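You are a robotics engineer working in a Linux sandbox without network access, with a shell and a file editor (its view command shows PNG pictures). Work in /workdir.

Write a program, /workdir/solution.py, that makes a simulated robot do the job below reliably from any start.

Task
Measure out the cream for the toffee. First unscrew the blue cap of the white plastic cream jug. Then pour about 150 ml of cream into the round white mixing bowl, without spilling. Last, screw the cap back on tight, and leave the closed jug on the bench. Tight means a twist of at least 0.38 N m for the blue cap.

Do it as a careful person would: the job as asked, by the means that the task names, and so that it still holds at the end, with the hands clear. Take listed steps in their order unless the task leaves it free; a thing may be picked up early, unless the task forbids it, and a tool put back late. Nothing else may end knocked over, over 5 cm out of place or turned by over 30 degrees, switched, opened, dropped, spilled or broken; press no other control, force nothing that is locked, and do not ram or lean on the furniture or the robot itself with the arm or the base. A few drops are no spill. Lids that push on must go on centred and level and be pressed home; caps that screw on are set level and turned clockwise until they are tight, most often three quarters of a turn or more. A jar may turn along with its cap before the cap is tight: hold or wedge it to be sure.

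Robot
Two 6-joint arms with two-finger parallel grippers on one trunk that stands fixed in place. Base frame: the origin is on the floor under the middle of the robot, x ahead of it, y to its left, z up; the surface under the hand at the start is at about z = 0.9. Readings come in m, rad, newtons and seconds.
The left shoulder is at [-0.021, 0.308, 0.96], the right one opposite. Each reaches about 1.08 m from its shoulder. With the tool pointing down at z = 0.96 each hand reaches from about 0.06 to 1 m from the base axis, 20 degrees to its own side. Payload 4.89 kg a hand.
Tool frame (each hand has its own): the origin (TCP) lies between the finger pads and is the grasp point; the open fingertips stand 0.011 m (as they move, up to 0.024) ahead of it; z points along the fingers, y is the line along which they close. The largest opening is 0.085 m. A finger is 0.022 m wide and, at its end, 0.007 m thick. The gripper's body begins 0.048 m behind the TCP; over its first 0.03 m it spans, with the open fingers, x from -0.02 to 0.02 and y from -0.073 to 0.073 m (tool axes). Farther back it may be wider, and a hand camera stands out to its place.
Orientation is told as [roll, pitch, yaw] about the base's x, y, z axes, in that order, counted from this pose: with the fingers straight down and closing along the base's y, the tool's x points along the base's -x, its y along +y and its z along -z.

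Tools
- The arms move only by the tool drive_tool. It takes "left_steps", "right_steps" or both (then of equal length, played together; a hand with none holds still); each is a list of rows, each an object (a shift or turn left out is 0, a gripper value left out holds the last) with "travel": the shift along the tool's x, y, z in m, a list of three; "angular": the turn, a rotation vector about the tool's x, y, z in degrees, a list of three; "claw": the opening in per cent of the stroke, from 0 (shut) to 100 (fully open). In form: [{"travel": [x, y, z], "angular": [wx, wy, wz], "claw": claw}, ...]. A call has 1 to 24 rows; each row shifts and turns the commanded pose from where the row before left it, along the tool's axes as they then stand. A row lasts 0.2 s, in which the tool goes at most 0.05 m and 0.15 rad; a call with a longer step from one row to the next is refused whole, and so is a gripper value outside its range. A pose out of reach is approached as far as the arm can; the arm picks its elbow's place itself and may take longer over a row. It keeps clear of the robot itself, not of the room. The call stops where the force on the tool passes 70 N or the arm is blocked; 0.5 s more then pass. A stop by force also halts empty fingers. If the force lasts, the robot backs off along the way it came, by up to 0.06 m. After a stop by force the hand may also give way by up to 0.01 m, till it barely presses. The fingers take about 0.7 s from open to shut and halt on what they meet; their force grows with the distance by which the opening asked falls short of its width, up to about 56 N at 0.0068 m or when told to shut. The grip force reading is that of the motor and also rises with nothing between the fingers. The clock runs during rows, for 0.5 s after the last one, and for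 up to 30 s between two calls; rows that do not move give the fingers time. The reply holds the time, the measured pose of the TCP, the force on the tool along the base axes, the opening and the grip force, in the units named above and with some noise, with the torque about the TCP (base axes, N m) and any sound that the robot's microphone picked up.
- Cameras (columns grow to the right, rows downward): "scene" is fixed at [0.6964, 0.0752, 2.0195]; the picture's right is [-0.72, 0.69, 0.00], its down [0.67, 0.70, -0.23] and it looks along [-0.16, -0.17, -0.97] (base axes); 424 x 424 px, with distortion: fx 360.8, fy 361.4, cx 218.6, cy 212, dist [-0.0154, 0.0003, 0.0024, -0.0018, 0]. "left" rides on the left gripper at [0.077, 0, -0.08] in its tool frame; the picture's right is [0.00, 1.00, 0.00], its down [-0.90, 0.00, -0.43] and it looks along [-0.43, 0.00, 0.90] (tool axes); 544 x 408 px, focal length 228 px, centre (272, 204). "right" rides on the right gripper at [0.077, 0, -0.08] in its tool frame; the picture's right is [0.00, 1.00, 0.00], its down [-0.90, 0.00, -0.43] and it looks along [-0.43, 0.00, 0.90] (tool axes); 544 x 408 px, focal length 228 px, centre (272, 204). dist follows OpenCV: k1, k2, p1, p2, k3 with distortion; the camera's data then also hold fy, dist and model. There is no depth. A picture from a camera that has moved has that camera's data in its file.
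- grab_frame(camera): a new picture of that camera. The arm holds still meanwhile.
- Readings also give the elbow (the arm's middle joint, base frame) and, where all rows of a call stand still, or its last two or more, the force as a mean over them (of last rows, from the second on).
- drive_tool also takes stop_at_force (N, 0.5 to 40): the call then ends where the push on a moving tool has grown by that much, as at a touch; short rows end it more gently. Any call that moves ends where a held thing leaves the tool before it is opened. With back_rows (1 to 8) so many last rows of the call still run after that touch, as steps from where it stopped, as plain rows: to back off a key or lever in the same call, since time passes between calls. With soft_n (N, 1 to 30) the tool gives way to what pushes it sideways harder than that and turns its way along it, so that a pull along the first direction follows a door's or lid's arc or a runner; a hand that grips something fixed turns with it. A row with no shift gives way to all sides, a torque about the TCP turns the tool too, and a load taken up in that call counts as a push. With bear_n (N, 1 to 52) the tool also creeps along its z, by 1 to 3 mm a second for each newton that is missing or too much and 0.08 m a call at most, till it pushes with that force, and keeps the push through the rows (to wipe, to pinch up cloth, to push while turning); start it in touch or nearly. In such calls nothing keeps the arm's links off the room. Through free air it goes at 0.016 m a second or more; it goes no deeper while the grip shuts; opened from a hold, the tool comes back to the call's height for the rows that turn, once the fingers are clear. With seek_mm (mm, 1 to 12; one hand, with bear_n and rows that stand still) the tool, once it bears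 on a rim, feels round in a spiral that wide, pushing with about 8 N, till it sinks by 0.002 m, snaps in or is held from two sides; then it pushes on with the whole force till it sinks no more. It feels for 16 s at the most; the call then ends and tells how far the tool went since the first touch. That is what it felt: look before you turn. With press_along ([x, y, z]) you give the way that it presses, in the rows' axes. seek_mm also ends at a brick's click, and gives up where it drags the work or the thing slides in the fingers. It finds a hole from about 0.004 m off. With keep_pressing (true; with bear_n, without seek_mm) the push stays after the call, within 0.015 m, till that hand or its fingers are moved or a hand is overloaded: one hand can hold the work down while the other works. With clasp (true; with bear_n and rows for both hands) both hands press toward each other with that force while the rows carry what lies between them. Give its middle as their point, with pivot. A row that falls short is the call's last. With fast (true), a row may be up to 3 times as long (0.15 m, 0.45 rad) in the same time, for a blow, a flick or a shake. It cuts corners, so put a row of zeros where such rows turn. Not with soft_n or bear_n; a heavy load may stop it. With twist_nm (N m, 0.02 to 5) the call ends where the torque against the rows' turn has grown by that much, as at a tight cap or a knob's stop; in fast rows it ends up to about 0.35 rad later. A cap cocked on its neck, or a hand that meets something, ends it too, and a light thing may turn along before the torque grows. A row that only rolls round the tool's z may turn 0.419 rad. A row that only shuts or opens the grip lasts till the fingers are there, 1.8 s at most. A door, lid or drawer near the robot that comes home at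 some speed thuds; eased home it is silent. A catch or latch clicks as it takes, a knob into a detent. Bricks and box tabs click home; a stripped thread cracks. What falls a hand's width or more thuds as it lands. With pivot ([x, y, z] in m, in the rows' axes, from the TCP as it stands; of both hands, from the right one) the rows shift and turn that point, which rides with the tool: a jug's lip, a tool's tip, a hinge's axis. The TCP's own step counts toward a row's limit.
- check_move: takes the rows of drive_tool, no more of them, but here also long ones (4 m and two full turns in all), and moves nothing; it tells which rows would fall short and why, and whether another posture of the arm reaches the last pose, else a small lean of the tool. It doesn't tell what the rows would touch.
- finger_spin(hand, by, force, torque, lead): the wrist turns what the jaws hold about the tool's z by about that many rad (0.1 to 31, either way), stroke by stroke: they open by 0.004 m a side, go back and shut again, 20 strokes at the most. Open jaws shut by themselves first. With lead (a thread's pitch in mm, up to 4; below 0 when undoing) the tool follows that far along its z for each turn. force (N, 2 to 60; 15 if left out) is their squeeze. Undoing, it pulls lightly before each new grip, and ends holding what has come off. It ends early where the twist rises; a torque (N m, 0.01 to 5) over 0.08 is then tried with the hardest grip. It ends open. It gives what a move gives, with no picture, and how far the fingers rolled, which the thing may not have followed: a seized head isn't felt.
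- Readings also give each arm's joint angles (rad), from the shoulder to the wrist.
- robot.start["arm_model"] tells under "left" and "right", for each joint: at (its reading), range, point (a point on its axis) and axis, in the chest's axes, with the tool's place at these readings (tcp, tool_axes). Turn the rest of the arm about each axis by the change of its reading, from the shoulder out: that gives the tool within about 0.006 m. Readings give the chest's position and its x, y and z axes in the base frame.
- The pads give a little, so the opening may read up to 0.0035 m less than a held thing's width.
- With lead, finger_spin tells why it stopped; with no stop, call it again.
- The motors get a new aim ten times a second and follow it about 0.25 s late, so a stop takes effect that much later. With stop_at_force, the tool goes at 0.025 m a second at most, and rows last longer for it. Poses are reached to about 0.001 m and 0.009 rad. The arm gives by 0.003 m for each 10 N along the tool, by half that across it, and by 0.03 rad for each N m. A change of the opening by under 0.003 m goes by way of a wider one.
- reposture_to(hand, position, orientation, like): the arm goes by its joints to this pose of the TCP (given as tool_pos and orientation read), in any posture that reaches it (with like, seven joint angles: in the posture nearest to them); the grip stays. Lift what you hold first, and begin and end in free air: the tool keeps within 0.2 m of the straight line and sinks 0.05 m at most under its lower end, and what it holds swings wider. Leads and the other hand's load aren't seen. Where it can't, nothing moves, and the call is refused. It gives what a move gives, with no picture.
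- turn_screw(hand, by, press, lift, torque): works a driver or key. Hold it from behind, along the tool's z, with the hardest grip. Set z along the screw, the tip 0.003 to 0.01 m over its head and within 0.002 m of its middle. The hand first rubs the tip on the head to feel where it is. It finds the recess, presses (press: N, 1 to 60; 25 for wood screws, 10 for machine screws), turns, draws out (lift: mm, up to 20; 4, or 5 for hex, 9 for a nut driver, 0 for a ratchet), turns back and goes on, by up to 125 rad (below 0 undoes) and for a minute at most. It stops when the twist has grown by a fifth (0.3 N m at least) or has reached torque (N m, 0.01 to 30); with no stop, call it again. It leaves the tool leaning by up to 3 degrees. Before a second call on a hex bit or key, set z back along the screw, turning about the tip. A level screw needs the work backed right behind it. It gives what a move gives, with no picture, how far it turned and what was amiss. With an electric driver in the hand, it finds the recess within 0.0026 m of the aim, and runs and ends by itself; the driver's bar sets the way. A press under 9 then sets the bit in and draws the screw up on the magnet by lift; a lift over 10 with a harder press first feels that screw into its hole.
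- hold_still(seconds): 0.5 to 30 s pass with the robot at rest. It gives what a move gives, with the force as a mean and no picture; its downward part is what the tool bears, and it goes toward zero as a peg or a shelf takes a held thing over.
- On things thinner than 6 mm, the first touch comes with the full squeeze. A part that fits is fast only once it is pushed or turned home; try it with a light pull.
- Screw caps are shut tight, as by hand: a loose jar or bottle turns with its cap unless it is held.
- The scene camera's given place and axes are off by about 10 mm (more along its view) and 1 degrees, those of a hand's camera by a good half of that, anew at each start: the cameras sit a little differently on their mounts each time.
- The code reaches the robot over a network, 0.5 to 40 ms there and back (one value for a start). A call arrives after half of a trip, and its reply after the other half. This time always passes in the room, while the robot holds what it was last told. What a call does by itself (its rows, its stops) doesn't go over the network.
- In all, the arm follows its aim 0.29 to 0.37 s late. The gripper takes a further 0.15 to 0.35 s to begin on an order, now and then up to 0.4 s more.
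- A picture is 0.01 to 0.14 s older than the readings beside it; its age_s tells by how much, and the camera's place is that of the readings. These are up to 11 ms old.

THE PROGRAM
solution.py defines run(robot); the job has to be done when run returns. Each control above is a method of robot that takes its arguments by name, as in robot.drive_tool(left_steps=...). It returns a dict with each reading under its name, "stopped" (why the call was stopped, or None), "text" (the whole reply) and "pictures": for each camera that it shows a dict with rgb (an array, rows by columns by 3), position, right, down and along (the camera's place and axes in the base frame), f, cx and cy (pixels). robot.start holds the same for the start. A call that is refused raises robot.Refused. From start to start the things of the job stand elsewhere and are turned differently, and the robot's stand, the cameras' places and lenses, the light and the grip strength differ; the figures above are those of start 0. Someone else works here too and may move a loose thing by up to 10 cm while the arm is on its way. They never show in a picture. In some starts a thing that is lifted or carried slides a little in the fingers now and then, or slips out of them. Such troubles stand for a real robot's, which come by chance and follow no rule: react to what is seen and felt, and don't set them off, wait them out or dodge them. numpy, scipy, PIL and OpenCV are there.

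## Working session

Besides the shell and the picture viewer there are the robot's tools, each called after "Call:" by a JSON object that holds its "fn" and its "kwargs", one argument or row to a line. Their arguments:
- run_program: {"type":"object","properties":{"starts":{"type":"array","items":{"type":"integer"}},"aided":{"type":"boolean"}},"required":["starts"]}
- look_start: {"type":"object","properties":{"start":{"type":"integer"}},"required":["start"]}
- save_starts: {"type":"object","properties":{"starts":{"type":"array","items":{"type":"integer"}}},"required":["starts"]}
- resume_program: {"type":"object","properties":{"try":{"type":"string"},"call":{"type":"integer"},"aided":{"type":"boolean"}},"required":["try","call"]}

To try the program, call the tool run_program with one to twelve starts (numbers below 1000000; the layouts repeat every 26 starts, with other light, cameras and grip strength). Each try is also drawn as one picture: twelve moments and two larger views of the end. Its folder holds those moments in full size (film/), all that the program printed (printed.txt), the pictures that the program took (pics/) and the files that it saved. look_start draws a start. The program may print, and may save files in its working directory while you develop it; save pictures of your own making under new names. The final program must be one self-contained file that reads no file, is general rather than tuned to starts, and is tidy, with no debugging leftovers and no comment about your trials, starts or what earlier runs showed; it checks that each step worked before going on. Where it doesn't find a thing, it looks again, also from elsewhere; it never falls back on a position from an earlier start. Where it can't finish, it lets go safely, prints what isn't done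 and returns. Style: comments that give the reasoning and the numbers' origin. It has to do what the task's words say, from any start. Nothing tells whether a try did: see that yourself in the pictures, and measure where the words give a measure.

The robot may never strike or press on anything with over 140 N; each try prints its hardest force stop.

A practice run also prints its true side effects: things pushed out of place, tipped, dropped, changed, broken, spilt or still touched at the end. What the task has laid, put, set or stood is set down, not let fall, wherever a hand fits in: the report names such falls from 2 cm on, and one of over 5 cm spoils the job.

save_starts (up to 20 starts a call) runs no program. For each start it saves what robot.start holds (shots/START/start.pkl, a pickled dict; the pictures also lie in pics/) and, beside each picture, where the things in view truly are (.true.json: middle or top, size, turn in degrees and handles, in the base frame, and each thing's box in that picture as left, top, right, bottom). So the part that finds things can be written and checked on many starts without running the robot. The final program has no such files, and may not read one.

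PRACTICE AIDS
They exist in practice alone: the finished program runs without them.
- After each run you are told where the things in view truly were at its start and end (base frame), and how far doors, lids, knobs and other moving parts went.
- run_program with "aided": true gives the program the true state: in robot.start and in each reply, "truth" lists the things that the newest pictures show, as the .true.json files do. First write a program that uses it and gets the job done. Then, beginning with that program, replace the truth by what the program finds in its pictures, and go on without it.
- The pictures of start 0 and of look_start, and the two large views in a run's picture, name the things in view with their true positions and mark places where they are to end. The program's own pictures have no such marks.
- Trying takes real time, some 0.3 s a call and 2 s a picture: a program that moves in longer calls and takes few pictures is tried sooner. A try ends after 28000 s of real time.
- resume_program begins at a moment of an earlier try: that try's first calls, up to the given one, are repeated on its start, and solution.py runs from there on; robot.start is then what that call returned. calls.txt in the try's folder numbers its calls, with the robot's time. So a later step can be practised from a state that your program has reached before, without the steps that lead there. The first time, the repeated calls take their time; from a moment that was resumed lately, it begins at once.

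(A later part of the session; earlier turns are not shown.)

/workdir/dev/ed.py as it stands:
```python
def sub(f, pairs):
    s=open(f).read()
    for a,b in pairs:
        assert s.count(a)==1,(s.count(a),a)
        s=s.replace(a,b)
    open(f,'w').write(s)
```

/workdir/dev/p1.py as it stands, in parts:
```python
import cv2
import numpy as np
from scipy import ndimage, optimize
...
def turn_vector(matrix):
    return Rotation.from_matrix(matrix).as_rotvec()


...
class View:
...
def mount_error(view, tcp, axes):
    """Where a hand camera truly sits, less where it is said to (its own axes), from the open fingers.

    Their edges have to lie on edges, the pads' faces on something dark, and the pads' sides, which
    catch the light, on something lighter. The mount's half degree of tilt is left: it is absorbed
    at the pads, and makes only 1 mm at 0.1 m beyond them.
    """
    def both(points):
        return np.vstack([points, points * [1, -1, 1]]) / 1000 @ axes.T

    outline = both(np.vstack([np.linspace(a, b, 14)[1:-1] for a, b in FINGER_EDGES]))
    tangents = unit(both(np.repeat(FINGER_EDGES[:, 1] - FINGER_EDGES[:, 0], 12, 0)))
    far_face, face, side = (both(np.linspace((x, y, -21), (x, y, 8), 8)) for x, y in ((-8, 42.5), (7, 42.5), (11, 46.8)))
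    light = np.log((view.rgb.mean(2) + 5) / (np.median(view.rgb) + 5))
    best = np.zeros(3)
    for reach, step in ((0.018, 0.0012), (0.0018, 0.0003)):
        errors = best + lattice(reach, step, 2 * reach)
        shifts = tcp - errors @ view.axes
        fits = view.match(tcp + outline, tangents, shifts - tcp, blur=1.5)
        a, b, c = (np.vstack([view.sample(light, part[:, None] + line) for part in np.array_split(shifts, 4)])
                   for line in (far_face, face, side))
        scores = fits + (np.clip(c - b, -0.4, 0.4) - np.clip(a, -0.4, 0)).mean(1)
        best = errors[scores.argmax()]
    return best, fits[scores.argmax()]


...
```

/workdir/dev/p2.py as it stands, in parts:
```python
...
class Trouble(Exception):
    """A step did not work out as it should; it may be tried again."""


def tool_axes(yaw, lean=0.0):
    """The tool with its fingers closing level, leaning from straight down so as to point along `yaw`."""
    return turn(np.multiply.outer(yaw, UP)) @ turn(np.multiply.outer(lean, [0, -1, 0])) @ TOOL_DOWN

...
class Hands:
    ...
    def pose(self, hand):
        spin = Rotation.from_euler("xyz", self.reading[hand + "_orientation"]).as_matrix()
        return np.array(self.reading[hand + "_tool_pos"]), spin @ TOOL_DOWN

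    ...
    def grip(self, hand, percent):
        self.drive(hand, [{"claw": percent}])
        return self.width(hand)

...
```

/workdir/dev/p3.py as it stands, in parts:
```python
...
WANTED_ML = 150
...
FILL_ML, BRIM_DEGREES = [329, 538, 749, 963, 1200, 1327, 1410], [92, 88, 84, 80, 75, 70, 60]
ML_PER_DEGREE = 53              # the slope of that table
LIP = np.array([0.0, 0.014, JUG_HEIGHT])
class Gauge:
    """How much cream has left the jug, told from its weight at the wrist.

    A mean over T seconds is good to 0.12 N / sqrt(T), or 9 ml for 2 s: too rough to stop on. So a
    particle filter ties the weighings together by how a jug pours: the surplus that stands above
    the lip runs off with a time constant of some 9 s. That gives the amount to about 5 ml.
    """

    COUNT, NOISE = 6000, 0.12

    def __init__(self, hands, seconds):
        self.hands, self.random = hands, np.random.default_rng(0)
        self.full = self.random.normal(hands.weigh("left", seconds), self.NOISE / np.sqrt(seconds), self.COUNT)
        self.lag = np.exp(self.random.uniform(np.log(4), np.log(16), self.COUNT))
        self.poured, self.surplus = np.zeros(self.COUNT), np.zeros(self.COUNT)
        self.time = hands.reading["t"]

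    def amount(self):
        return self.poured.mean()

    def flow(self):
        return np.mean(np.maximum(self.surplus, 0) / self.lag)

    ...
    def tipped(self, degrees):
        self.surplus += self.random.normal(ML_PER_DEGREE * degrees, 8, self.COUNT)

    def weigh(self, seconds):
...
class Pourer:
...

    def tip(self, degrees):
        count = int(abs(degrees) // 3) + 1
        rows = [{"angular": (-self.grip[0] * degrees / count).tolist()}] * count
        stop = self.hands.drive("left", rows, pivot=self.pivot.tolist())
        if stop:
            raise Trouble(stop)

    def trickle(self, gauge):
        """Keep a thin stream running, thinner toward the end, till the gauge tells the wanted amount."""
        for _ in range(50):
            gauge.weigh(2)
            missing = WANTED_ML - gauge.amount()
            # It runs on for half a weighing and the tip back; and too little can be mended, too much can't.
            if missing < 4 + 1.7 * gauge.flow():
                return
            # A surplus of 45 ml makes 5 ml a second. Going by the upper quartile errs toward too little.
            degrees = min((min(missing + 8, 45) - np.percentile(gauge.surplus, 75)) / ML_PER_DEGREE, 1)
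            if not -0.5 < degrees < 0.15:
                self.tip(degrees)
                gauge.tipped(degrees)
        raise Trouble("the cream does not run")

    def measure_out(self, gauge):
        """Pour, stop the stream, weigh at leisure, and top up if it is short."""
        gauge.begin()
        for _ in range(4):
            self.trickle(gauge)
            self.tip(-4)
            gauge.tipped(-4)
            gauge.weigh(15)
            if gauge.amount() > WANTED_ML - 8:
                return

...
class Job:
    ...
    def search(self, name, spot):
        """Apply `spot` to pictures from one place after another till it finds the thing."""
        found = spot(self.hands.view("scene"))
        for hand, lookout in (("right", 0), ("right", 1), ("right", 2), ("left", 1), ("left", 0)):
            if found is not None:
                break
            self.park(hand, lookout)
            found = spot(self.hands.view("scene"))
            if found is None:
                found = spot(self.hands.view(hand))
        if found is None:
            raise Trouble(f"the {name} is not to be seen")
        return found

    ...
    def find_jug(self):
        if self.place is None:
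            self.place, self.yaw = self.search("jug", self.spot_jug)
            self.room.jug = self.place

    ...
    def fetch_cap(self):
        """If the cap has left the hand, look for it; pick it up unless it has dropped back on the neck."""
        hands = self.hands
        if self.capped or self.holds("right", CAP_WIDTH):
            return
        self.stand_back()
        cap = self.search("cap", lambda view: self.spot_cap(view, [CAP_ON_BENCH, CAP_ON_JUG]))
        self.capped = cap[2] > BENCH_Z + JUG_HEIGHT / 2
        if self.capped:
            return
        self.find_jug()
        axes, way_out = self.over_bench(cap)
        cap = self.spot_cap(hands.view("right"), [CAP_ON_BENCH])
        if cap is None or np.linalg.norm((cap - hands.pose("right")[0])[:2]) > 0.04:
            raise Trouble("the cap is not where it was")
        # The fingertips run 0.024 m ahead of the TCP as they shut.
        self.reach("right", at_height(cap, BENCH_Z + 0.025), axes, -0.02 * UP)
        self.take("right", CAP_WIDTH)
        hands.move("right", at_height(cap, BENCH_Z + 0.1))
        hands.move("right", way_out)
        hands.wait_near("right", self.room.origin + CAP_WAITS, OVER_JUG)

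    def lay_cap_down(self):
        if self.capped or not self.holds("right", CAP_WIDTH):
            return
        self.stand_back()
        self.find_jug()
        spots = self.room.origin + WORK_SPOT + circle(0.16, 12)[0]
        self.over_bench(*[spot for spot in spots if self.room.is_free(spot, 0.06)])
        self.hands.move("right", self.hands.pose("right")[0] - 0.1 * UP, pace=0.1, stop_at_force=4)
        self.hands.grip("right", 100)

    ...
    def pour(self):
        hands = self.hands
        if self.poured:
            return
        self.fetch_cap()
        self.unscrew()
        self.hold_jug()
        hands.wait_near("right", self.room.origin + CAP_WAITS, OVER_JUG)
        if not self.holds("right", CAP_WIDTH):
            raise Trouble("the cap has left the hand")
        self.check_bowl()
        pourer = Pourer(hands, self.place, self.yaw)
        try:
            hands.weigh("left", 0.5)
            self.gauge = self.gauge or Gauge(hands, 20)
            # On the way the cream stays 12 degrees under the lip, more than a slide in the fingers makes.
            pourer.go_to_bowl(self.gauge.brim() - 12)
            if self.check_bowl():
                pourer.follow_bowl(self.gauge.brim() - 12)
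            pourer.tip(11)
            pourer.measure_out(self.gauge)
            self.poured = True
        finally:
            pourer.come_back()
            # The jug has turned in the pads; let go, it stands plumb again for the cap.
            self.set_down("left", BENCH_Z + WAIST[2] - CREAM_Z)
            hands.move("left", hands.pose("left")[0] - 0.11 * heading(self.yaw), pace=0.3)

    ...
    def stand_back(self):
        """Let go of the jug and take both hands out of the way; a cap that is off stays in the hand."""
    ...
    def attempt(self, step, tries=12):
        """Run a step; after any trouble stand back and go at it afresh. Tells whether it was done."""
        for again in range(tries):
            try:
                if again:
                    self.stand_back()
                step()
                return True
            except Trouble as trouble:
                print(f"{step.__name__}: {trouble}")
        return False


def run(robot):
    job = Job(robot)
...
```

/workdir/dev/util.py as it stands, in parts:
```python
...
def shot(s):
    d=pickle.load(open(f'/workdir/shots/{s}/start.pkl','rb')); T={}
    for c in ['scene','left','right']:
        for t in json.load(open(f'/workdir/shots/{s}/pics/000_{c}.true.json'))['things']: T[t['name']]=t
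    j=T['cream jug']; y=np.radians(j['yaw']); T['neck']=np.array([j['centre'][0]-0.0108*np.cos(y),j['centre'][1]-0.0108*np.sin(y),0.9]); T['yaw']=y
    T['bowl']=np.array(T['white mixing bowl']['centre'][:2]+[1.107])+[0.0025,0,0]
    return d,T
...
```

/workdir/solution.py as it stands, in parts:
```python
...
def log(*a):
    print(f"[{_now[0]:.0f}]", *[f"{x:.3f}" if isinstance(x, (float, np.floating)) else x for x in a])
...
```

```bash
cd /workdir/dev; cp p3.py /tmp/p3_before.py; python3 - <<'E'
from ed import sub
sub('p3.py',[
('ML_PER_DEGREE = 53              # the slope of that table','ML_PER_DEGREE = 63              # by weight; the slope of that table makes it 53'),
('good to 0.12 N / sqrt(T)','good to 0.13 N / sqrt(T)'),
('with a time constant of some 9 s. That gives the amount to about 5 ml.','with a time constant of 4 to 16 s. That gives the amount to about 6 ml.'),
('COUNT, NOISE = 6000, 0.12','COUNT, NOISE = 6000, 0.13'),
('self.random.normal(ML_PER_DEGREE * degrees, 8, self.COUNT)','self.random.normal(ML_PER_DEGREE * degrees, min(16 * abs(degrees), 8), self.COUNT)'),
('''    def tip(self, degrees):
        count = int(abs(degrees) // 3) + 1
''','''    def tip(self, degrees):
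        """Tip the jug about its lip. Gives how far it went: the arm saves up turns of under half a degree."""
        before, count = self.hands.pose("left")[1], int(abs(degrees) // 3) + 1
'''),
('''            raise Trouble(stop)

    def trickle''','''            raise Trouble(stop)
        return -np.degrees(turn_vector(before.T @ self.hands.pose("left")[1]) @ self.grip[0])

    def trickle'''),
('''        for _ in range(50):
            gauge.weigh(2)
            missing = WANTED_ML - gauge.amount()
            # It runs on for half a weighing and the tip back; and too little can be mended, too much can't.
            if missing < 4 + 1.7 * gauge.flow():
                return
''','''        aim = WANTED_ML - 4     # too little can be mended, too much can't
        for _ in range(60):
            # The cream runs on for 1.2 s till it is tipped back, and for 0.5 s before each weighing.
            gauge.weigh(float(np.clip((aim - gauge.amount()) / max(gauge.flow(), 0.01) - 1.7, 0.5, 2)))
            missing = aim - gauge.amount()
            if missing < 1.2 * gauge.flow():
                return
'''),
('min(missing + 8, 45)','min(missing + 10, 45)'),
('''                self.tip(degrees)
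                gauge.tipped(degrees)
''','''                gauge.tipped(self.tip(degrees))
'''),
('''            self.tip(-4)
            gauge.tipped(-4)
            gauge.weigh(15)
''','''            gauge.tipped(self.tip(-4))
            gauge.weigh(25)
'''),
('Gauge(hands, 20)','Gauge(hands, 30)'),
])
E
cat > p0.py <<'E'
"""Unscrew the cream jug, pour 150 ml into the mixing bowl, and screw the cap back on tight.

The bowl, the jug and its cap are found by matching their outlines in the pictures. The jug is
first stood where both arms can work on it. There the left hand holds it by its waist while the
right hand undoes the cap and keeps it. The left hand pours, measuring by the weight that leaves
its wrist, and stands the jug down again; the right hand sets the cap on and turns it tight.

Each step checks its outcome and raises Trouble if that is amiss. The hands then stand back, the
things are looked for afresh, and the step is taken up again from the state that they are in.
"""

E
cat > final.sh <<'E'
cd /workdir/dev
{ cat p0.py p1.py p2.py; grep -v '^ *log(' p3.py; } > ../solution.py
python3 -m py_compile ../solution.py && rm -rf ../__pycache__
awk 'length>120{print FILENAME": "FNR": "length}' ../solution.py; grep -n "log(" ../solution.py; wc -l ../solution.py
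E
sh final.sh; python3 - <<'E'
import ast,re,collections
s=open('/workdir/solution.py').read(); t=ast.parse(s)
names=set()
for n in ast.walk(t):
    if isinstance(n,(ast.FunctionDef,ast.ClassDef)): names.add(n.name)
    if isinstance(n,ast.Name) and isinstance(n.ctx,ast.Store): names.add(n.id)
    if isinstance(n,ast.Attribute) and isinstance(n.ctx,ast.Store): names.add(n.attr)
print([n for n in names if len(re.findall(r'\b'+n+r'\b',s))<2])
for f in ast.walk(t):
    if isinstance(f,ast.FunctionDef):
        st={n.id for n in ast.walk(f) if isinstance(n,ast.Name) and isinstance(n.ctx,ast.Store)}|{a.arg for a in f.args.args}; ld={n.id for n in ast.walk(f) if isinstance(n,ast.Name) and isinstance(n.ctx,ast.Load)}
        if st-ld-{'_'}: print(f.name,st-ld)
E
```

```text
../solution.py: 152: 121
153:    light = np.log((view.rgb.mean(2) + 5) / (np.median(view.rgb) + 5))
631:        self.lag = np.exp(self.random.uniform(np.log(4), np.log(16), self.COUNT))
1229 ../solution.py
[]
```

```bash
cd /workdir/dev; python3 - <<'E'
from ed import sub
sub('p1.py',[
('''    far_face, face, side = (both(np.linspace((x, y, -21), (x, y, 8), 8)) for x, y in ((-8, 42.5), (7, 42.5), (11, 46.8)))
''','''    far_face, face, side = (both(np.linspace((x, y, -21), (x, y, 8), 8))
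                            for x, y in ((-8, 42.5), (7, 42.5), (11, 46.8)))
'''),
('import cv2\n','from contextlib import suppress\n\nimport cv2\n')])
sub('p2.py',[
('''it may be tried again."""
''','''it may be tried again."""


class Lost(Trouble):
    """A thing did not show from any of the places to look from."""
''')])
sub('p3.py',[
('raise Trouble(f"the {name} is not to be seen")','raise Lost(f"the {name} is not to be seen")'),
('''        self.stand_back()
        self.find_jug()
        spots =''','''        self.stand_back()
        with suppress(Lost):
            self.find_jug()
        spots ='''),
('''    def lay_cap_down(self):
''','''    def lay_cap_down(self):
        """If the cap could not be put back, leave it on the bench rather than in the hand."""
'''),
('''        for again in range(tries):
''','''        vain_searches = 0
        for again in range(tries):
'''),
('''                print(f"{step.__name__}: {trouble}")
''','''                print(f"{step.__name__}: {trouble}")
                vain_searches += isinstance(trouble, Lost)
                if vain_searches == 3:
                    break
'''),
])
E
sh final.sh; cp ../solution.py /workdir/dev/final_v1.py
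```

```text
156:    light = np.log((view.rgb.mean(2) + 5) / (np.median(view.rgb) + 5))
638:        self.lag = np.exp(self.random.uniform(np.log(4), np.log(16), self.COUNT))
1242 ../solution.py
```

Call:
{"fn": "run_program", "kwargs": {
  "starts": [3016,3018,3021,3023,3025,3027,3028,3030,3032,3036,3037,3039]
}}

```text
start 3016: the program ran to its end; ended at 219 s after 152 calls; force stops 0; side effects: none; picture: runs/030_start3016/film.png
truly, at the start (base frame, m): cream jug middle [0.738, -0.318, 1.024], turned 154.0 degrees; white mixing bowl middle [0.642, 0.122, 1.042], turned 180.0 degrees; pin magnet middle [0.762, 0.052, 1.316], turned 0.0 degrees; bench scale tare key middle [0.5, 0.051, 0.939], slid to -0.0 (shut 0.0, open 0.002); round cake tin middle [0.435, -0.662, 1.183], turned -140.0 degrees; bench scale power key middle [0.5, 0.191, 0.939], slid to -0.0 (shut 0.0, open 0.002)
truly, at the end (base frame, m): cream jug middle [0.738, -0.318, 1.024], turned 154.0 degrees; white mixing bowl middle [0.642, 0.122, 1.042], turned 180.0 degrees; pin magnet middle [0.762, 0.052, 1.316], turned 0.0 degrees; hob power key middle [0.487, 0.337, 0.964], slid to -0.0 (shut 0.0, open 0.002); bench scale power key middle [0.5, 0.191, 0.939], slid to -0.0 (shut 0.0, open 0.002); butter piece middle [0.619, 0.401, 1.059], turned -168.0 degrees; hob plus key middle [0.487, 0.385, 0.964], slid to -0.0 (shut 0.0, open 0.002); bench scale tare key middle [0.5, 0.051, 0.939], slid to -0.0 (shut 0.0, open 0.002); butter piece middle [0.68, 0.395, 1.063], turned -162.0 degrees; hob minus key middle [0.487, 0.423, 0.964], slid to -0.0 (shut 0.0, open 0.002); round cake tin middle [0.435, -0.662, 1.183], turned -140.0 degrees; butter piece middle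 [0.61, 0.488, 1.066], turned -180.0 degrees; bench scale middle [0.603, 0.122, 0.939], turned -90.0 degrees; butter piece middle [0.672, 0.453, 1.058], turned -166.0 degrees
truly, parts that move: bench scale tare key slides from 0 (shut) to 2 (open) mm: -0 at the start, -0 to -0 on the way, -0 at the end; bench scale power key slides from 0 (shut) to 2 (open) mm: -0 at the start, -0 to -0 on the way, -0 at the end; hob power key slides from 0 (shut) to 2 (open) mm: -0 at the start, -0 to -0 on the way, -0 at the end; hob plus key slides from 0 (shut) to 2 (open) mm: -0 at the start, -0 to -0 on the way, -0 at the end; hob minus key slides from 0 (shut) to 2 (open) mm: -0 at the start, -0 to -0 on the way, -0 at the end
unscrew: the right hand shut to 0.000 m instead of 0.043 m
unscrew: the right hand shut to 0.000 m instead of 0.043 m
unscrew: the right hand shut to 0.000 m instead of 0.043 m
unscrew: the right hand shut to 0.000 m instead of 0.043 m
unscrew: the right hand shut to 0.000 m instead of 0.043 m
unscrew: the right hand shut to 0.000 m instead of 0.043 m
unscrew: the right hand shut to 0.000 m instead of 0.043 m
unscrew: the right hand shut to 0.000 m instead of 0.043 m
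unscrew: the right hand shut to 0.000 m instead of 0.043 m
unscrew: the right hand shut to 0.000 m instead of 0.043 m
unscrew: the right hand shut to 0.000 m instead of 0.043 m
unscrew: the right hand shut to 0.000 m instead of 0.043 m
Not done: unscrewing the cap
Not done: pouring 150 ml
Not done: screwing the cap on tight
Poured 0 ml of cream, by weight.

start 3018: the program ran to its end; ended at 384 s after 148 calls; force stops 0; side effects: none; picture: runs/030_start3018/film.png
truly, at the start (base frame, m): cream jug middle [0.718, -0.315, 1.024], turned 178.0 degrees; white mixing bowl middle [0.642, 0.072, 1.042], turned 180.0 degrees; pin magnet middle [0.762, 0.002, 1.316], turned 0.0 degrees; blue cap middle [0.729, -0.315, 1.144], turned 177.0 degrees; round cake tin middle [0.435, -0.712, 1.183], turned -140.0 degrees; bench scale tare key middle [0.5, 0.001, 0.939], slid to -0.0 (shut 0.0, open 0.002); bench scale power key middle [0.5, 0.141, 0.939], slid to -0.0 (shut 0.0, open 0.002)
truly, at the end (base frame, m): cream jug middle [0.52, -0.227, 1.024], turned -24.0 degrees; white mixing bowl middle [0.642, 0.072, 1.042], turned -180.0 degrees; blue cap middle [0.51, -0.222, 1.144], turned 69.0 degrees; pin magnet middle [0.762, 0.002, 1.316], turned 0.0 degrees; hob power key middle [0.487, 0.287, 0.964], slid to -0.0 (shut 0.0, open 0.002); bench scale power key middle [0.5, 0.141, 0.939], slid to -0.0 (shut 0.0, open 0.002); butter piece middle [0.619, 0.351, 1.059], turned -168.0 degrees; hob plus key middle [0.487, 0.335, 0.964], slid to -0.0 (shut 0.0, open 0.002); bench scale tare key middle [0.5, 0.001, 0.939], slid to -0.0 (shut 0.0, open 0.002); butter piece middle [0.68, 0.345, 1.063], turned -162.0 degrees; hob minus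 key middle [0.487, 0.373, 0.964], slid to -0.0 (shut 0.0, open 0.002); round cake tin middle [0.435, -0.712, 1.183], turned -140.0 degrees; butter piece middle [0.61, 0.438, 1.066], turned -180.0 degrees; bench scale middle [0.603, 0.072, 0.939], turned -90.0 degrees; butter piece middle [0.672, 0.403, 1.058], turned -166.0 degrees
truly, parts that move: bench scale tare key slides from 0 (shut) to 2 (open) mm: -0 at the start, -0 to -0 on the way, -0 at the end; bench scale power key slides from 0 (shut) to 2 (open) mm: -0 at the start, -0 to -0 on the way, -0 at the end; hob power key slides from 0 (shut) to 2 (open) mm: -0 at the start, -0 to -0 on the way, -0 at the end; hob plus key slides from 0 (shut) to 2 (open) mm: -0 at the start, -0 to -0 on the way, -0 at the end; hob minus key slides from 0 (shut) to 2 (open) mm: -0 at the start, -0 to -0 on the way, -0 at the end
Poured 149 ml of cream, by weight.

start 3021: the program ran to its end; ended at 1486 s after 471 calls; force stops 0; side effects: cream jug/cap tipped; picture: runs/030_start3021/film.png
truly, at the start (base frame, m): cream jug middle [0.449, -0.074, 1.024], turned 95.0 degrees; white mixing bowl middle [0.692, 0.172, 1.042], turned 180.0 degrees; blue cap middle [0.45, -0.085, 1.144], turned 95.0 degrees
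truly, at the end (base frame, m): cream jug middle [0.58, -0.164, 1.024], turned -19.0 degrees; white mixing bowl middle [0.692, 0.172, 1.042], turned 180.0 degrees; pin magnet middle [0.812, 0.102, 1.316], turned 0.0 degrees; bench scale power key middle [0.55, 0.241, 0.939], slid to -0.0 (shut 0.0, open 0.002); butter piece middle [0.669, 0.451, 1.059], turned -168.0 degrees; hob plus key middle [0.537, 0.435, 0.964], slid to -0.0 (shut 0.0, open 0.002); bench scale tare key middle [0.55, 0.101, 0.939], slid to -0.0 (shut 0.0, open 0.002); butter piece middle [0.73, 0.445, 1.063], turned -162.0 degrees; hob minus key middle [0.537, 0.473, 0.964], slid to -0.0 (shut 0.0, open 0.002); round cake tin middle [0.484, -0.612, 1.183], turned -140.0 degrees; bench scale middle [0.653, 0.172, 0.939], turned -90.0 degrees
truly, parts that move: bench scale power key slides from 0 (shut) to 2 (open) mm: -0 at the start, -0 to -0 on the way, -0 at the end; hob power key slides from 0 (shut) to 2 (open) mm: -0 at the start, -0 to -0 on the way, -0 at the end; bench scale tare key slides from 0 (shut) to 2 (open) mm: -0 at the start, -0 to -0 on the way, -0 at the end; hob plus key slides from 0 (shut) to 2 (open) mm: -0 at the start, -0 to -0 on the way, -0 at the end; hob minus key slides from 0 (shut) to 2 (open) mm: -0 at the start, -0 to -0 on the way, -0 at the end
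pour: the jug slipped or met something on its way to the bowl
pour: the jug slipped or met something on its way to the bowl
pour: the jug slipped or met something on its way to the bowl
pour: the jug no longer hangs in the left hand
pour: the jug did not come up with the hand
pour: the jug slipped or met something on its way to the bowl
pour: the jug no longer hangs in the left hand
screw_on: the cap is not to be seen
screw_on: the cap is not to be seen
screw_on: the cap is not to be seen
screw_on: the cap is not to be seen
screw_on: the cap is not to be seen
screw_on: the cap is not to be seen
screw_on: the cap is not to be seen
screw_on: the cap is not to be seen
screw_on: the cap is not to be seen
screw_on: the cap is not to be seen
screw_on: the cap is not to be seen
screw_on: the cap is not to be seen
Not done: screwing the cap on tight
Poured 144 ml of cream, by weight.

start 3023: the program ran to its end; ended at 369 s after 141 calls; force stops 0; side effects: none; picture: runs/030_start3023/film.png
truly, at the start (base frame, m): cream jug middle [0.489, -0.136, 1.024], turned 156.0 degrees; white mixing bowl middle [0.642, 0.172, 1.042], turned 180.0 degrees; blue cap middle [0.499, -0.14, 1.144], turned 156.0 degrees; pin magnet middle [0.762, 0.102, 1.316], turned 0.0 degrees; bench scale tare key middle [0.5, 0.101, 0.939], slid to -0.0 (shut 0.0, open 0.002); round cake tin middle [0.434, -0.612, 1.183], turned -140.0 degrees
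truly, at the end (base frame, m): cream jug middle [0.52, -0.131, 1.024], turned -25.0 degrees; white mixing bowl middle [0.642, 0.172, 1.042], turned 180.0 degrees; blue cap middle [0.51, -0.126, 1.144], turned -111.0 degrees; pin magnet middle [0.762, 0.102, 1.316], turned 0.0 degrees; hob power key middle [0.487, 0.387, 0.964], slid to -0.0 (shut 0.0, open 0.002); bench scale power key middle [0.5, 0.241, 0.939], slid to -0.0 (shut 0.0, open 0.002); butter piece middle [0.619, 0.451, 1.059], turned -168.0 degrees; hob plus key middle [0.487, 0.435, 0.964], slid to -0.0 (shut 0.0, open 0.002); bench scale tare key middle [0.5, 0.101, 0.939], slid to -0.0 (shut 0.0, open 0.002); butter piece middle [0.68, 0.445, 1.063], turned -162.0 degrees; hob minus key middle [0.487, 0.473, 0.964], slid to -0.0 (shut 0.0, open 0.002); butter piece middle [0.61, 0.538, 1.066], turned 180.0 degrees; round cake tin middle [0.434, -0.612, 1.183], turned -140.0 degrees; bench scale middle [0.603, 0.172, 0.939], turned -90.0 degrees; butter piece middle [0.672, 0.503, 1.058], turned -166.0 degrees
truly, parts that move: bench scale tare key slides from 0 (shut) to 2 (open) mm: -0 at the start, -0 to -0 on the way, -0 at the end; hob power key slides from 0 (shut) to 2 (open) mm: -0 at the start, -0 to -0 on the way, -0 at the end; bench scale power key slides from 0 (shut) to 2 (open) mm: -0 at the start, -0 to -0 on the way, -0 at the end; hob plus key slides from 0 (shut) to 2 (open) mm: -0 at the start, -0 to -0 on the way, -0 at the end; hob minus key slides from 0 (shut) to 2 (open) mm: -0 at the start, -0 to -0 on the way, -0 at the end
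Poured 152 ml of cream, by weight.

start 3025: the program ran to its end; ended at 349 s after 134 calls; force stops 0; side effects: none; picture: runs/030_start3025/film.png
truly, at the start (base frame, m): cream jug middle [0.551, -0.307, 1.024], turned 44.0 degrees; white mixing bowl middle [0.592, 0.122, 1.042], turned 180.0 degrees; blue cap middle [0.543, -0.315, 1.144], turned 44.0 degrees; pin magnet middle [0.712, 0.052, 1.316], turned 0.0 degrees; round cake tin middle [0.385, -0.662, 1.183], turned -140.0 degrees; bench scale tare key middle [0.45, 0.051, 0.939], slid to -0.0 (shut 0.0, open 0.002); perforated utensil pot middle [0.791, -0.17, 1.399], turned -163.0 degrees
truly, at the end (base frame, m): cream jug middle [0.472, -0.174, 1.024], turned -26.0 degrees; white mixing bowl middle [0.592, 0.122, 1.042], turned 180.0 degrees; blue cap middle [0.462, -0.169, 1.144], turned -98.0 degrees; pin magnet middle [0.712, 0.052, 1.316], turned 0.0 degrees; hob power key middle [0.437, 0.337, 0.964], slid to -0.0 (shut 0.0, open 0.002); bench scale power key middle [0.45, 0.191, 0.939], slid to -0.0 (shut 0.0, open 0.002); butter piece middle [0.569, 0.401, 1.059], turned -168.0 degrees; hob plus key middle [0.437, 0.385, 0.964], slid to -0.0 (shut 0.0, open 0.002); bench scale tare key middle [0.45, 0.051, 0.939], slid to -0.0 (shut 0.0, open 0.002); butter piece middle [0.63, 0.395, 1.063], turned -162.0 degrees; hob minus key middle [0.437, 0.423, 0.964], slid to -0.0 (shut 0.0, open 0.002); butter piece middle [0.56, 0.488, 1.066], turned -180.0 degrees; round cake tin middle [0.385, -0.662, 1.183], turned -140.0 degrees; bench scale middle [0.553, 0.122, 0.939], turned -90.0 degrees; butter piece middle [0.622, 0.453, 1.058], turned -166.0 degrees
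truly, parts that move: bench scale tare key slides from 0 (shut) to 2 (open) mm: -0 at the start, -0 to -0 on the way, -0 at the end; bench scale power key slides from 0 (shut) to 2 (open) mm: -0 at the start, -0 to -0 on the way, -0 at the end; hob power key slides from 0 (shut) to 2 (open) mm: -0 at the start, -0 to -0 on the way, -0 at the end; hob plus key slides from 0 (shut) to 2 (open) mm: -0 at the start, -0 to -0 on the way, -0 at the end; hob minus key slides from 0 (shut) to 2 (open) mm: -0 at the start, -0 to -0 on the way, -0 at the end
Poured 147 ml of cream, by weight.

start 3027: the program ran to its end; ended at 341 s after 120 calls; force stops 0; side effects: none; picture: runs/030_start3027/film.png
truly, at the start (base frame, m): cream jug middle [0.492, -0.178, 1.024], turned 41.0 degrees; white mixing bowl middle [0.692, 0.272, 1.042], turned 180.0 degrees; blue cap middle [0.484, -0.185, 1.144], turned 41.0 degrees; round cake tin middle [0.485, -0.512, 1.183], turned -140.0 degrees; bench scale tare key middle [0.55, 0.201, 0.939], slid to -0.0 (shut 0.0, open 0.002)
truly, at the end (base frame, m): cream jug middle [0.574, -0.031, 1.024], turned -29.0 degrees; white mixing bowl middle [0.692, 0.272, 1.042], turned 180.0 degrees; blue cap middle [0.565, -0.026, 1.144], turned -118.0 degrees; pin magnet middle [0.812, 0.202, 1.316], turned 0.0 degrees; hob power key middle [0.537, 0.487, 0.964], slid to -0.0 (shut 0.0, open 0.002); bench scale power key middle [0.55, 0.341, 0.939], slid to -0.0 (shut 0.0, open 0.002); butter piece middle [0.669, 0.551, 1.059], turned -168.0 degrees; hob plus key middle [0.537, 0.535, 0.964], slid to -0.0 (shut 0.0, open 0.002); bench scale tare key middle [0.55, 0.201, 0.939], slid to -0.0 (shut 0.0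, open 0.002); butter piece middle [0.73, 0.545, 1.063], turned -162.0 degrees; hob minus key middle [0.537, 0.573, 0.964], slid to -0.0 (shut 0.0, open 0.002); butter piece middle [0.66, 0.638, 1.066], turned 180.0 degrees; bench scale middle [0.653, 0.272, 0.939], turned -90.0 degrees; butter piece middle [0.722, 0.603, 1.058], turned -166.0 degrees
truly, parts that move: bench scale tare key slides from 0 (shut) to 2 (open) mm: -0 at the start, -0 to -0 on the way, -0 at the end; hob power key slides from 0 (shut) to 2 (open) mm: -0 at the start, -0 to -0 on the way, -0 at the end; bench scale power key slides from 0 (shut) to 2 (open) mm: -0 at the start, -0 to -0 on the way, -0 at the end; hob plus key slides from 0 (shut) to 2 (open) mm: -0 at the start, -0 to -0 on the way, -0 at the end; hob minus key slides from 0 (shut) to 2 (open) mm: -0 at the start, -0 to -0 on the way, -0 at the end
Poured 143 ml of cream, by weight.

start 3028: the program ran to its end; ended at 359 s after 134 calls; force stops 0; side effects: none; picture: runs/030_start3028/film.png
truly, at the start (base frame, m): cream jug middle [0.569, -0.219, 1.024], turned -81.0 degrees; white mixing bowl middle [0.692, 0.172, 1.042], turned 180.0 degrees; blue cap middle [0.567, -0.208, 1.144], turned -81.0 degrees; bench scale tare key middle [0.55, 0.101, 0.939], slid to -0.0 (shut 0.0, open 0.002); bench scale power key middle [0.55, 0.241, 0.939], slid to -0.0 (shut 0.0, open 0.002); pin magnet middle [0.812, 0.102, 1.316], turned 0.0 degrees
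truly, at the end (base frame, m): cream jug middle [0.574, -0.127, 1.024], turned -25.0 degrees; white mixing bowl middle [0.692, 0.172, 1.042], turned 180.0 degrees; blue cap middle [0.564, -0.123, 1.144], turned -112.0 degrees; pin magnet middle [0.812, 0.102, 1.316], turned 0.0 degrees; hob power key middle [0.537, 0.387, 0.964], slid to -0.0 (shut 0.0, open 0.002); bench scale power key middle [0.55, 0.241, 0.939], slid to -0.0 (shut 0.0, open 0.002); butter piece middle [0.669, 0.451, 1.059], turned -168.0 degrees; hob plus key middle [0.537, 0.435, 0.964], slid to -0.0 (shut 0.0, open 0.002); bench scale tare key middle [0.55, 0.101, 0.939], slid to -0.0 (shut 0.0, open 0.002); butter piece middle [0.73, 0.445, 1.063], turned -162.0 degrees; hob minus key middle [0.537, 0.473, 0.964], slid to -0.0 (shut 0.0, open 0.002); round cake tin middle [0.484, -0.612, 1.183], turned -140.0 degrees; butter piece middle [0.66, 0.538, 1.066], turned 180.0 degrees; bench scale middle [0.653, 0.172, 0.939], turned -90.0 degrees; butter piece middle [0.722, 0.503, 1.058], turned -166.0 degrees
truly, parts that move: bench scale tare key slides from 0 (shut) to 2 (open) mm: -0 at the start, -0 to -0 on the way, -0 at the end; bench scale power key slides from 0 (shut) to 2 (open) mm: -0 at the start, -0 to -0 on the way, -0 at the end; hob power key slides from 0 (shut) to 2 (open) mm: -0 at the start, -0 to -0 on the way, -0 at the end; hob plus key slides from 0 (shut) to 2 (open) mm: -0 at the start, -0 to -0 on the way, -0 at the end; hob minus key slides from 0 (shut) to 2 (open) mm: -0 at the start, -0 to -0 on the way, -0 at the end
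Poured 146 ml of cream, by weight.

start 3030: the program ran to its end; ended at 382 s after 143 calls; force stops 0; side effects: none; picture: runs/030_start3030/film.png
truly, at the start (base frame, m): cream jug middle [0.714, -0.133, 1.024], turned -49.0 degrees; white mixing bowl middle [0.687, 0.094, 1.042], turned -172.0 degrees; bench scale tare key middle [0.55, 0.051, 0.939], slid to -0.0 (shut 0.0, open 0.002); bench scale power key middle [0.55, 0.191, 0.939], slid to -0.0 (shut 0.0, open 0.002); blue cap middle [0.707, -0.125, 1.144], turned -49.0 degrees; pin magnet middle [0.812, 0.052, 1.316], turned 0.0 degrees
truly, at the end (base frame, m): cream jug middle [0.569, -0.204, 1.024], turned -28.0 degrees; white mixing bowl middle [0.687, 0.094, 1.042], turned -172.0 degrees; blue cap middle [0.559, -0.199, 1.144], turned -115.0 degrees; pin magnet middle [0.812, 0.052, 1.316], turned 0.0 degrees; bench scale power key middle [0.55, 0.191, 0.939], slid to -0.0 (shut 0.0, open 0.002); hob power key middle [0.537, 0.337, 0.964], slid to -0.0 (shut 0.0, open 0.002); round cake tin middle [0.485, -0.662, 1.183], turned -140.0 degrees; butter piece middle [0.669, 0.401, 1.059], turned -168.0 degrees; bench scale tare key middle [0.55, 0.051, 0.939], slid to -0.0 (shut 0.0, open 0.002); hob plus key middle [0.537, 0.385, 0.964], slid to -0.0 (shut 0.0, open 0.002); bench scale middle [0.653, 0.122, 0.939], turned -90.0 degrees; butter piece middle [0.73, 0.395, 1.063], turned -162.0 degrees; hob minus key middle [0.537, 0.423, 0.964], slid to -0.0 (shut 0.0, open 0.002)
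truly, parts that move: bench scale tare key slides from 0 (shut) to 2 (open) mm: -0 at the start, -0 to -0 on the way, -0 at the end; bench scale power key slides from 0 (shut) to 2 (open) mm: -0 at the start, -0 to -0 on the way, -0 at the end; hob power key slides from 0 (shut) to 2 (open) mm: -0 at the start, -0 to -0 on the way, -0 at the end; hob plus key slides from 0 (shut) to 2 (open) mm: -0 at the start, -0 to -0 on the way, -0 at the end; hob minus key slides from 0 (shut) to 2 (open) mm: -0 at the start, -0 to -0 on the way, -0 at the end
Poured 142 ml of cream, by weight.

start 3032: the program ran to its end; ended at 382 s after 146 calls; force stops 0; side effects: none; picture: runs/030_start3032/film.png
truly, at the start (base frame, m): cream jug middle [0.51, -0.129, 1.024], turned -123.0 degrees; white mixing bowl middle [0.642, 0.172, 1.042], turned 180.0 degrees; blue cap middle [0.516, -0.12, 1.144], turned -123.0 degrees; pin magnet middle [0.762, 0.102, 1.316], turned 0.0 degrees; bench scale tare key middle [0.5, 0.101, 0.939], slid to -0.0 (shut 0.0, open 0.002); bench scale power key middle [0.5, 0.241, 0.939], slid to -0.0 (shut 0.0, open 0.002)
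truly, at the end (base frame, m): cream jug middle [0.524, -0.122, 1.024], turned -29.0 degrees; white mixing bowl middle [0.642, 0.172, 1.042], turned 180.0 degrees; blue cap middle [0.515, -0.117, 1.144], turned -119.0 degrees; hob power key middle [0.487, 0.387, 0.964], slid to -0.0 (shut 0.0, open 0.002); pin magnet middle [0.762, 0.102, 1.316], turned 0.0 degrees; butter piece middle [0.619, 0.451, 1.059], turned -168.0 degrees; bench scale power key middle [0.5, 0.241, 0.939], slid to -0.0 (shut 0.0, open 0.002); hob plus key middle [0.487, 0.435, 0.964], slid to -0.0 (shut 0.0, open 0.002); hob minus key middle [0.487, 0.473, 0.964], slid to -0.0 (shut 0.0, open 0.002); butter piece middle [0.68, 0.445, 1.063], turned -162.0 degrees; bench scale tare key middle [0.5, 0.101, 0.939], slid to -0.0 (shut 0.0, open 0.002); butter piece middle [0.61, 0.538, 1.066], turned 180.0 degrees; round cake tin middle [0.434, -0.612, 1.183], turned -140.0 degrees; bench scale middle [0.603, 0.172, 0.939], turned -90.0 degrees; butter piece middle [0.672, 0.503, 1.058], turned -166.0 degrees
truly, parts that move: bench scale tare key slides from 0 (shut) to 2 (open) mm: -0 at the start, -0 to -0 on the way, -0 at the end; bench scale power key slides from 0 (shut) to 2 (open) mm: -0 at the start, -0 to -0 on the way, -0 at the end; hob power key slides from 0 (shut) to 2 (open) mm: -0 at the start, -0 to -0 on the way, -0 at the end; hob plus key slides from 0 (shut) to 2 (open) mm: -0 at the start, -0 to -0 on the way, -0 at the end; hob minus key slides from 0 (shut) to 2 (open) mm: -0 at the start, -0 to -0 on the way, -0 at the end
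Poured 146 ml of cream, by weight.

start 3036: the program ran to its end; ended at 380 s after 138 calls; force stops 0; side effects: none; picture: runs/030_start3036/film.png
truly, at the start (base frame, m): cream jug middle [0.726, -0.159, 1.024], turned 13.0 degrees; white mixing bowl middle [0.692, 0.122, 1.042], turned 180.0 degrees; blue cap middle [0.716, -0.161, 1.144], turned 13.0 degrees; bench scale tare key middle [0.55, 0.051, 0.939], slid to -0.0 (shut 0.0, open 0.002); bench scale power key middle [0.55, 0.191, 0.939], slid to -0.0 (shut 0.0, open 0.002); pin magnet middle [0.812, 0.052, 1.316], turned 0.0 degrees
truly, at the end (base frame, m): cream jug middle [0.565, -0.184, 1.024], turned -31.0 degrees; white mixing bowl middle [0.692, 0.122, 1.042], turned 180.0 degrees; blue cap middle [0.555, -0.179, 1.144], turned -117.0 degrees; pin magnet middle [0.812, 0.052, 1.316], turned 0.0 degrees; hob power key middle [0.537, 0.337, 0.964], slid to -0.0 (shut 0.0, open 0.002); bench scale power key middle [0.55, 0.191, 0.939], slid to -0.0 (shut 0.0, open 0.002); butter piece middle [0.669, 0.401, 1.059], turned -168.0 degrees; hob plus key middle [0.537, 0.385, 0.964], slid to -0.0 (shut 0.0, open 0.002); bench scale tare key middle [0.55, 0.051, 0.939], slid to -0.0 (shut 0.0, open 0.002); hob minus key middle [0.537, 0.423, 0.964], slid to -0.0 (shut 0.0, open 0.002); butter piece middle [0.73, 0.395, 1.063], turned -162.0 degrees; round cake tin middle [0.484, -0.662, 1.183], turned -140.0 degrees; butter piece middle [0.66, 0.488, 1.066], turned 180.0 degrees; bench scale middle [0.653, 0.122, 0.939], turned -90.0 degrees
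truly, parts that move: bench scale tare key slides from 0 (shut) to 2 (open) mm: -0 at the start, -0 to -0 on the way, -0 at the end; bench scale power key slides from 0 (shut) to 2 (open) mm: -0 at the start, -0 to -0 on the way, -0 at the end; hob power key slides from 0 (shut) to 2 (open) mm: -0 at the start, -0 to -0 on the way, -0 at the end; hob plus key slides from 0 (shut) to 2 (open) mm: -0 at the start, -0 to -0 on the way, -0 at the end; hob minus key slides from 0 (shut) to 2 (open) mm: -0 at the start, -0 to -0 on the way, -0 at the end
Poured 149 ml of cream, by weight.

start 3037: the program ran to its end; ended at 386 s after 143 calls; force stops 0; side effects: none; picture: runs/030_start3037/film.png
truly, at the start (base frame, m): cream jug middle [0.64, -0.359, 1.024], turned -20.0 degrees; white mixing bowl middle [0.692, 0.122, 1.042], turned 180.0 degrees; blue cap middle [0.63, -0.355, 1.144], turned -20.0 degrees; round cake tin middle [0.484, -0.662, 1.183], turned -140.0 degrees; bench scale tare key middle [0.55, 0.051, 0.939], slid to -0.0 (shut 0.0, open 0.002); pin magnet middle [0.812, 0.052, 1.316], turned 0.0 degrees
truly, at the end (base frame, m): cream jug middle [0.573, -0.178, 1.024], turned -28.0 degrees; white mixing bowl middle [0.692, 0.122, 1.042], turned 180.0 degrees; blue cap middle [0.564, -0.173, 1.144], turned -117.0 degrees; pin magnet middle [0.812, 0.052, 1.316], turned 0.0 degrees; hob power key middle [0.537, 0.337, 0.964], slid to -0.0 (shut 0.0, open 0.002); bench scale power key middle [0.55, 0.191, 0.939], slid to -0.0 (shut 0.0, open 0.002); butter piece middle [0.669, 0.401, 1.059], turned -168.0 degrees; hob plus key middle [0.537, 0.385, 0.964], slid to -0.0 (shut 0.0, open 0.002); bench scale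 tare key middle [0.55, 0.051, 0.939], slid to -0.0 (shut 0.0, open 0.002); butter piece middle [0.73, 0.395, 1.063], turned -162.0 degrees; hob minus key middle [0.537, 0.423, 0.964], slid to -0.0 (shut 0.0, open 0.002); round cake tin middle [0.484, -0.662, 1.183], turned -140.0 degrees; butter piece middle [0.66, 0.488, 1.066], turned 180.0 degrees; bench scale middle [0.653, 0.122, 0.939], turned -90.0 degrees; butter piece middle [0.722, 0.453, 1.058], turned -166.0 degrees
truly, parts that move: bench scale tare key slides from 0 (shut) to 2 (open) mm: -0 at the start, -0 to -0 on the way, -0 at the end; bench scale power key slides from 0 (shut) to 2 (open) mm: -0 at the start, -0 to -0 on the way, -0 at the end; hob power key slides from 0 (shut) to 2 (open) mm: -0 at the start, -0 to -0 on the way, -0 at the end; hob plus key slides from 0 (shut) to 2 (open) mm: -0 at the start, -0 to -0 on the way, -0 at the end; hob minus key slides from 0 (shut) to 2 (open) mm: -0 at the start, -0 to -0 on the way, -0 at the end
Poured 147 ml of cream, by weight.

start 3039: the program ran to its end; ended at 347 s after 138 calls; force stops 0; side effects: none; picture: runs/030_start3039/film.png
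truly, at the start (base frame, m): cream jug middle [0.566, -0.24, 1.024], turned 163.0 degrees; white mixing bowl middle [0.642, 0.172, 1.042], turned 180.0 degrees; blue cap middle [0.576, -0.243, 1.144], turned 163.0 degrees; pin magnet middle [0.762, 0.102, 1.316], turned 0.0 degrees; bench scale tare key middle [0.5, 0.101, 0.939], slid to -0.0 (shut 0.0, open 0.002); bench scale power key middle [0.5, 0.241, 0.939], slid to -0.0 (shut 0.0, open 0.002); round cake tin middle [0.434, -0.612, 1.183], turned -140.0 degrees
truly, at the end (base frame, m): cream jug middle [0.522, -0.135, 1.024], turned -31.0 degrees; white mixing bowl middle [0.642, 0.172, 1.042], turned 180.0 degrees; blue cap middle [0.513, -0.129, 1.144], turned -121.0 degrees; pin magnet middle [0.762, 0.102, 1.316], turned 0.0 degrees; hob power key middle [0.487, 0.387, 0.964], slid to -0.0 (shut 0.0, open 0.002); bench scale power key middle [0.5, 0.241, 0.939], slid to -0.0 (shut 0.0, open 0.002); butter piece middle [0.619, 0.451, 1.059], turned -168.0 degrees; hob plus key middle [0.487, 0.435, 0.964], slid to -0.0 (shut 0.0, open 0.002); bench scale tare key middle [0.5, 0.101, 0.939], slid to -0.0 (shut 0.0, open 0.002); butter piece middle [0.68, 0.445, 1.063], turned -162.0 degrees; hob minus key middle [0.487, 0.473, 0.964], slid to -0.0 (shut 0.0, open 0.002); butter piece middle [0.61, 0.538, 1.066], turned 180.0 degrees; round cake tin middle [0.434, -0.612, 1.183], turned -140.0 degrees; bench scale middle [0.603, 0.172, 0.939], turned -90.0 degrees; butter piece middle [0.672, 0.503, 1.058], turned -166.0 degrees
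truly, parts that move: bench scale tare key slides from 0 (shut) to 2 (open) mm: -0 at the start, -0 to -0 on the way, -0 at the end; bench scale power key slides from 0 (shut) to 2 (open) mm: -0 at the start, -0 to -0 on the way, -0 at the end; hob power key slides from 0 (shut) to 2 (open) mm: -0 at the start, -0 to -0 on the way, -0 at the end; hob plus key slides from 0 (shut) to 2 (open) mm: -0 at the start, -0 to -0 on the way, -0 at the end; hob minus key slides from 0 (shut) to 2 (open) mm: -0 at the start, -0 to -0 on the way, -0 at the end
Poured 155 ml of cream, by weight.
```

```bash
cd /workdir/dev; ls ../runs/030_start3016/pics/*.png | xargs -n1 basename | head -14 | tr '\n' ' '; echo; ls ../runs/030_start3021/pics/*.png | xargs -n1 basename | tr '\n' ' ' | sed 's/.png//g; s/_right/r/g; s/_scene/s/g; s/_left/l/g'; python3 - <<'E'
from util import *
for s in range(26):
    d,T=shot(s); b=T['white mixing bowl']; k=T.get('bench scale tare key') ; m=T.get('pin magnet')
    print(s,b['centre'][:2],b['yaw'],k and np.array(k['centre'][:2])-b['centre'][:2], m and np.array(m['centre'][:2])-b['centre'][:2], 'jug',T['neck'][:2]-b['centre'][:2],T['cream jug']['yaw'])
E
```

```text
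000_left.png 000_right.png 000_scene.png 001_left.png 002_right.png 003_scene.png 005_left.png 006_scene.png 007_scene.png 012_right.png 024_scene.png 026_right.png 039_scene.png 041_right.png 
000l 000r 000s 001l 002r 003s 005l 006s 007s 010r 029r 032r 055r 058r 064r 065r 076s 097s 100r 102r 109r 111s 130s 133r 135r 140r 142s 159s 162r 164r 168r 170s 179s 182l 191s 194l 211r 213r 218r 220s 238s 241r 243r 248r 250s 259s 261r 264r 268r 270s 274s 318r 320r 324r 325r 331s 333r 335r 343r 344r 349s 351r 353r 358r 359r 365s 367r 369r 374r 375r 381s 383r 385r 390r 391r 397s 399r 401r 405r 406r 412s 414r 416r 420r 421r 426s 428r 430r 434r 435r 440s 442r 444r 450r 451r 456s 458r 460r 465r 466r 471s 473r 475r 481r 482r 487s 489r 491r 497r 498r 503s 0 [0.642, 0.122] 180.0 [-0.142 -0.071] [ 0.12 -0.07] jug [ 0.1057 -0.4447] 154.0
1 [0.642, 0.072] 180.0 [-0.142 -0.071] [ 0.12 -0.07] jug [-0.2091 -0.3056] -156.0
2 [0.642, 0.072] 180.0 [-0.142 -0.071] [ 0.12 -0.07] jug [ 0.0868 -0.3874] 178.0
3 [0.642, 0.072] 180.0 [-0.142 -0.071] [ 0.12 -0.07] jug [ 0.1023 -0.2738] -163.0
4 [0.642, 0.172] 180.0 [-0.142 -0.071] [ 0.12 -0.07] jug [-0.0212 -0.4009] 67.0
5 [0.692, 0.172] 180.0 [-0.142 -0.071] None jug [-0.2421 -0.2568] 95.0
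6 [0.592, 0.122] 180.0 [-0.142 -0.071] [ 0.12 -0.07] jug [ 0.0681 -0.2439] 159.0
7 [0.642, 0.172] 180.0 [-0.142 -0.071] [ 0.12 -0.07] jug [-0.1431 -0.3124] 156.0
8 [0.642, 0.122] 180.0 None [ 0.12 -0.07] jug [-0.1081 -0.2019] 21.0
9 [0.592, 0.122] 180.0 [-0.142 -0.071] [ 0.12  -0.047] jug [-0.0488 -0.4365] 44.0
10 [0.642, 0.122] 180.0 [-0.142 -0.071] [ 0.12 -0.07] jug [ 0.0355 -0.3872] 109.0
11 [0.692, 0.272] 180.0 None None jug [-0.2082 -0.4571] 41.0
12 [0.692, 0.172] 180.0 [-0.142 -0.071] [ 0.12 -0.07] jug [-0.1247 -0.3803] -81.0
13 [0.692, 0.122] 180.0 None [ 0.12 -0.07] jug [-0.0234 -0.4268] 39.0
14 [0.687, 0.094] -172.0 None [ 0.125 -0.042] jug [ 0.0199 -0.2198] -49.0
15 [0.692, 0.172] 180.0 [-0.142 -0.071] None jug [ 0.0866 -0.2901] -66.0
16 [0.642, 0.172] 180.0 [-0.142 -0.071] [ 0.12 -0.07] jug [-0.1261 -0.2919] -123.0
17 [0.642, 0.122] 180.0 [-0.142 -0.071] [ 0.12 -0.07] jug [-0.1923 -0.3818] -17.0
18 [0.692, 0.072] 180.0 [-0.142 -0.071] [ 0.12 -0.07] jug [-0.2066 -0.3779] 10.0
19 [0.642, 0.122] 180.0 [-0.142 -0.071] [ 0.12 -0.07] jug [-0.2058 -0.4172] 1.0
20 [0.692, 0.122] 180.0 [-0.142 -0.071] [ 0.12 -0.07] jug [ 0.0245 -0.2826] 14.0
21 [0.692, 0.122] 180.0 [-0.142 -0.071] [ 0.12 -0.07] jug [-0.0621 -0.4773] -20.0
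22 [0.692, 0.122] 180.0 [-0.142 -0.071] None jug [-0.1146 -0.2661] 11.0
23 [0.642, 0.172] 180.0 [-0.142 -0.071] [ 0.12 -0.07] jug [-0.0657 -0.4152] 163.0
24 [0.692, 0.072] 180.0 [-0.142 -0.071] [ 0.12 -0.07] jug [-0.0412 -0.4144] 105.0
25 [0.592, 0.072] 180.0 [-0.142 -0.071] [ 0.12 -0.07] jug [-0.186  -0.2486] -106.0xargs: basename: terminated by signal 13
```

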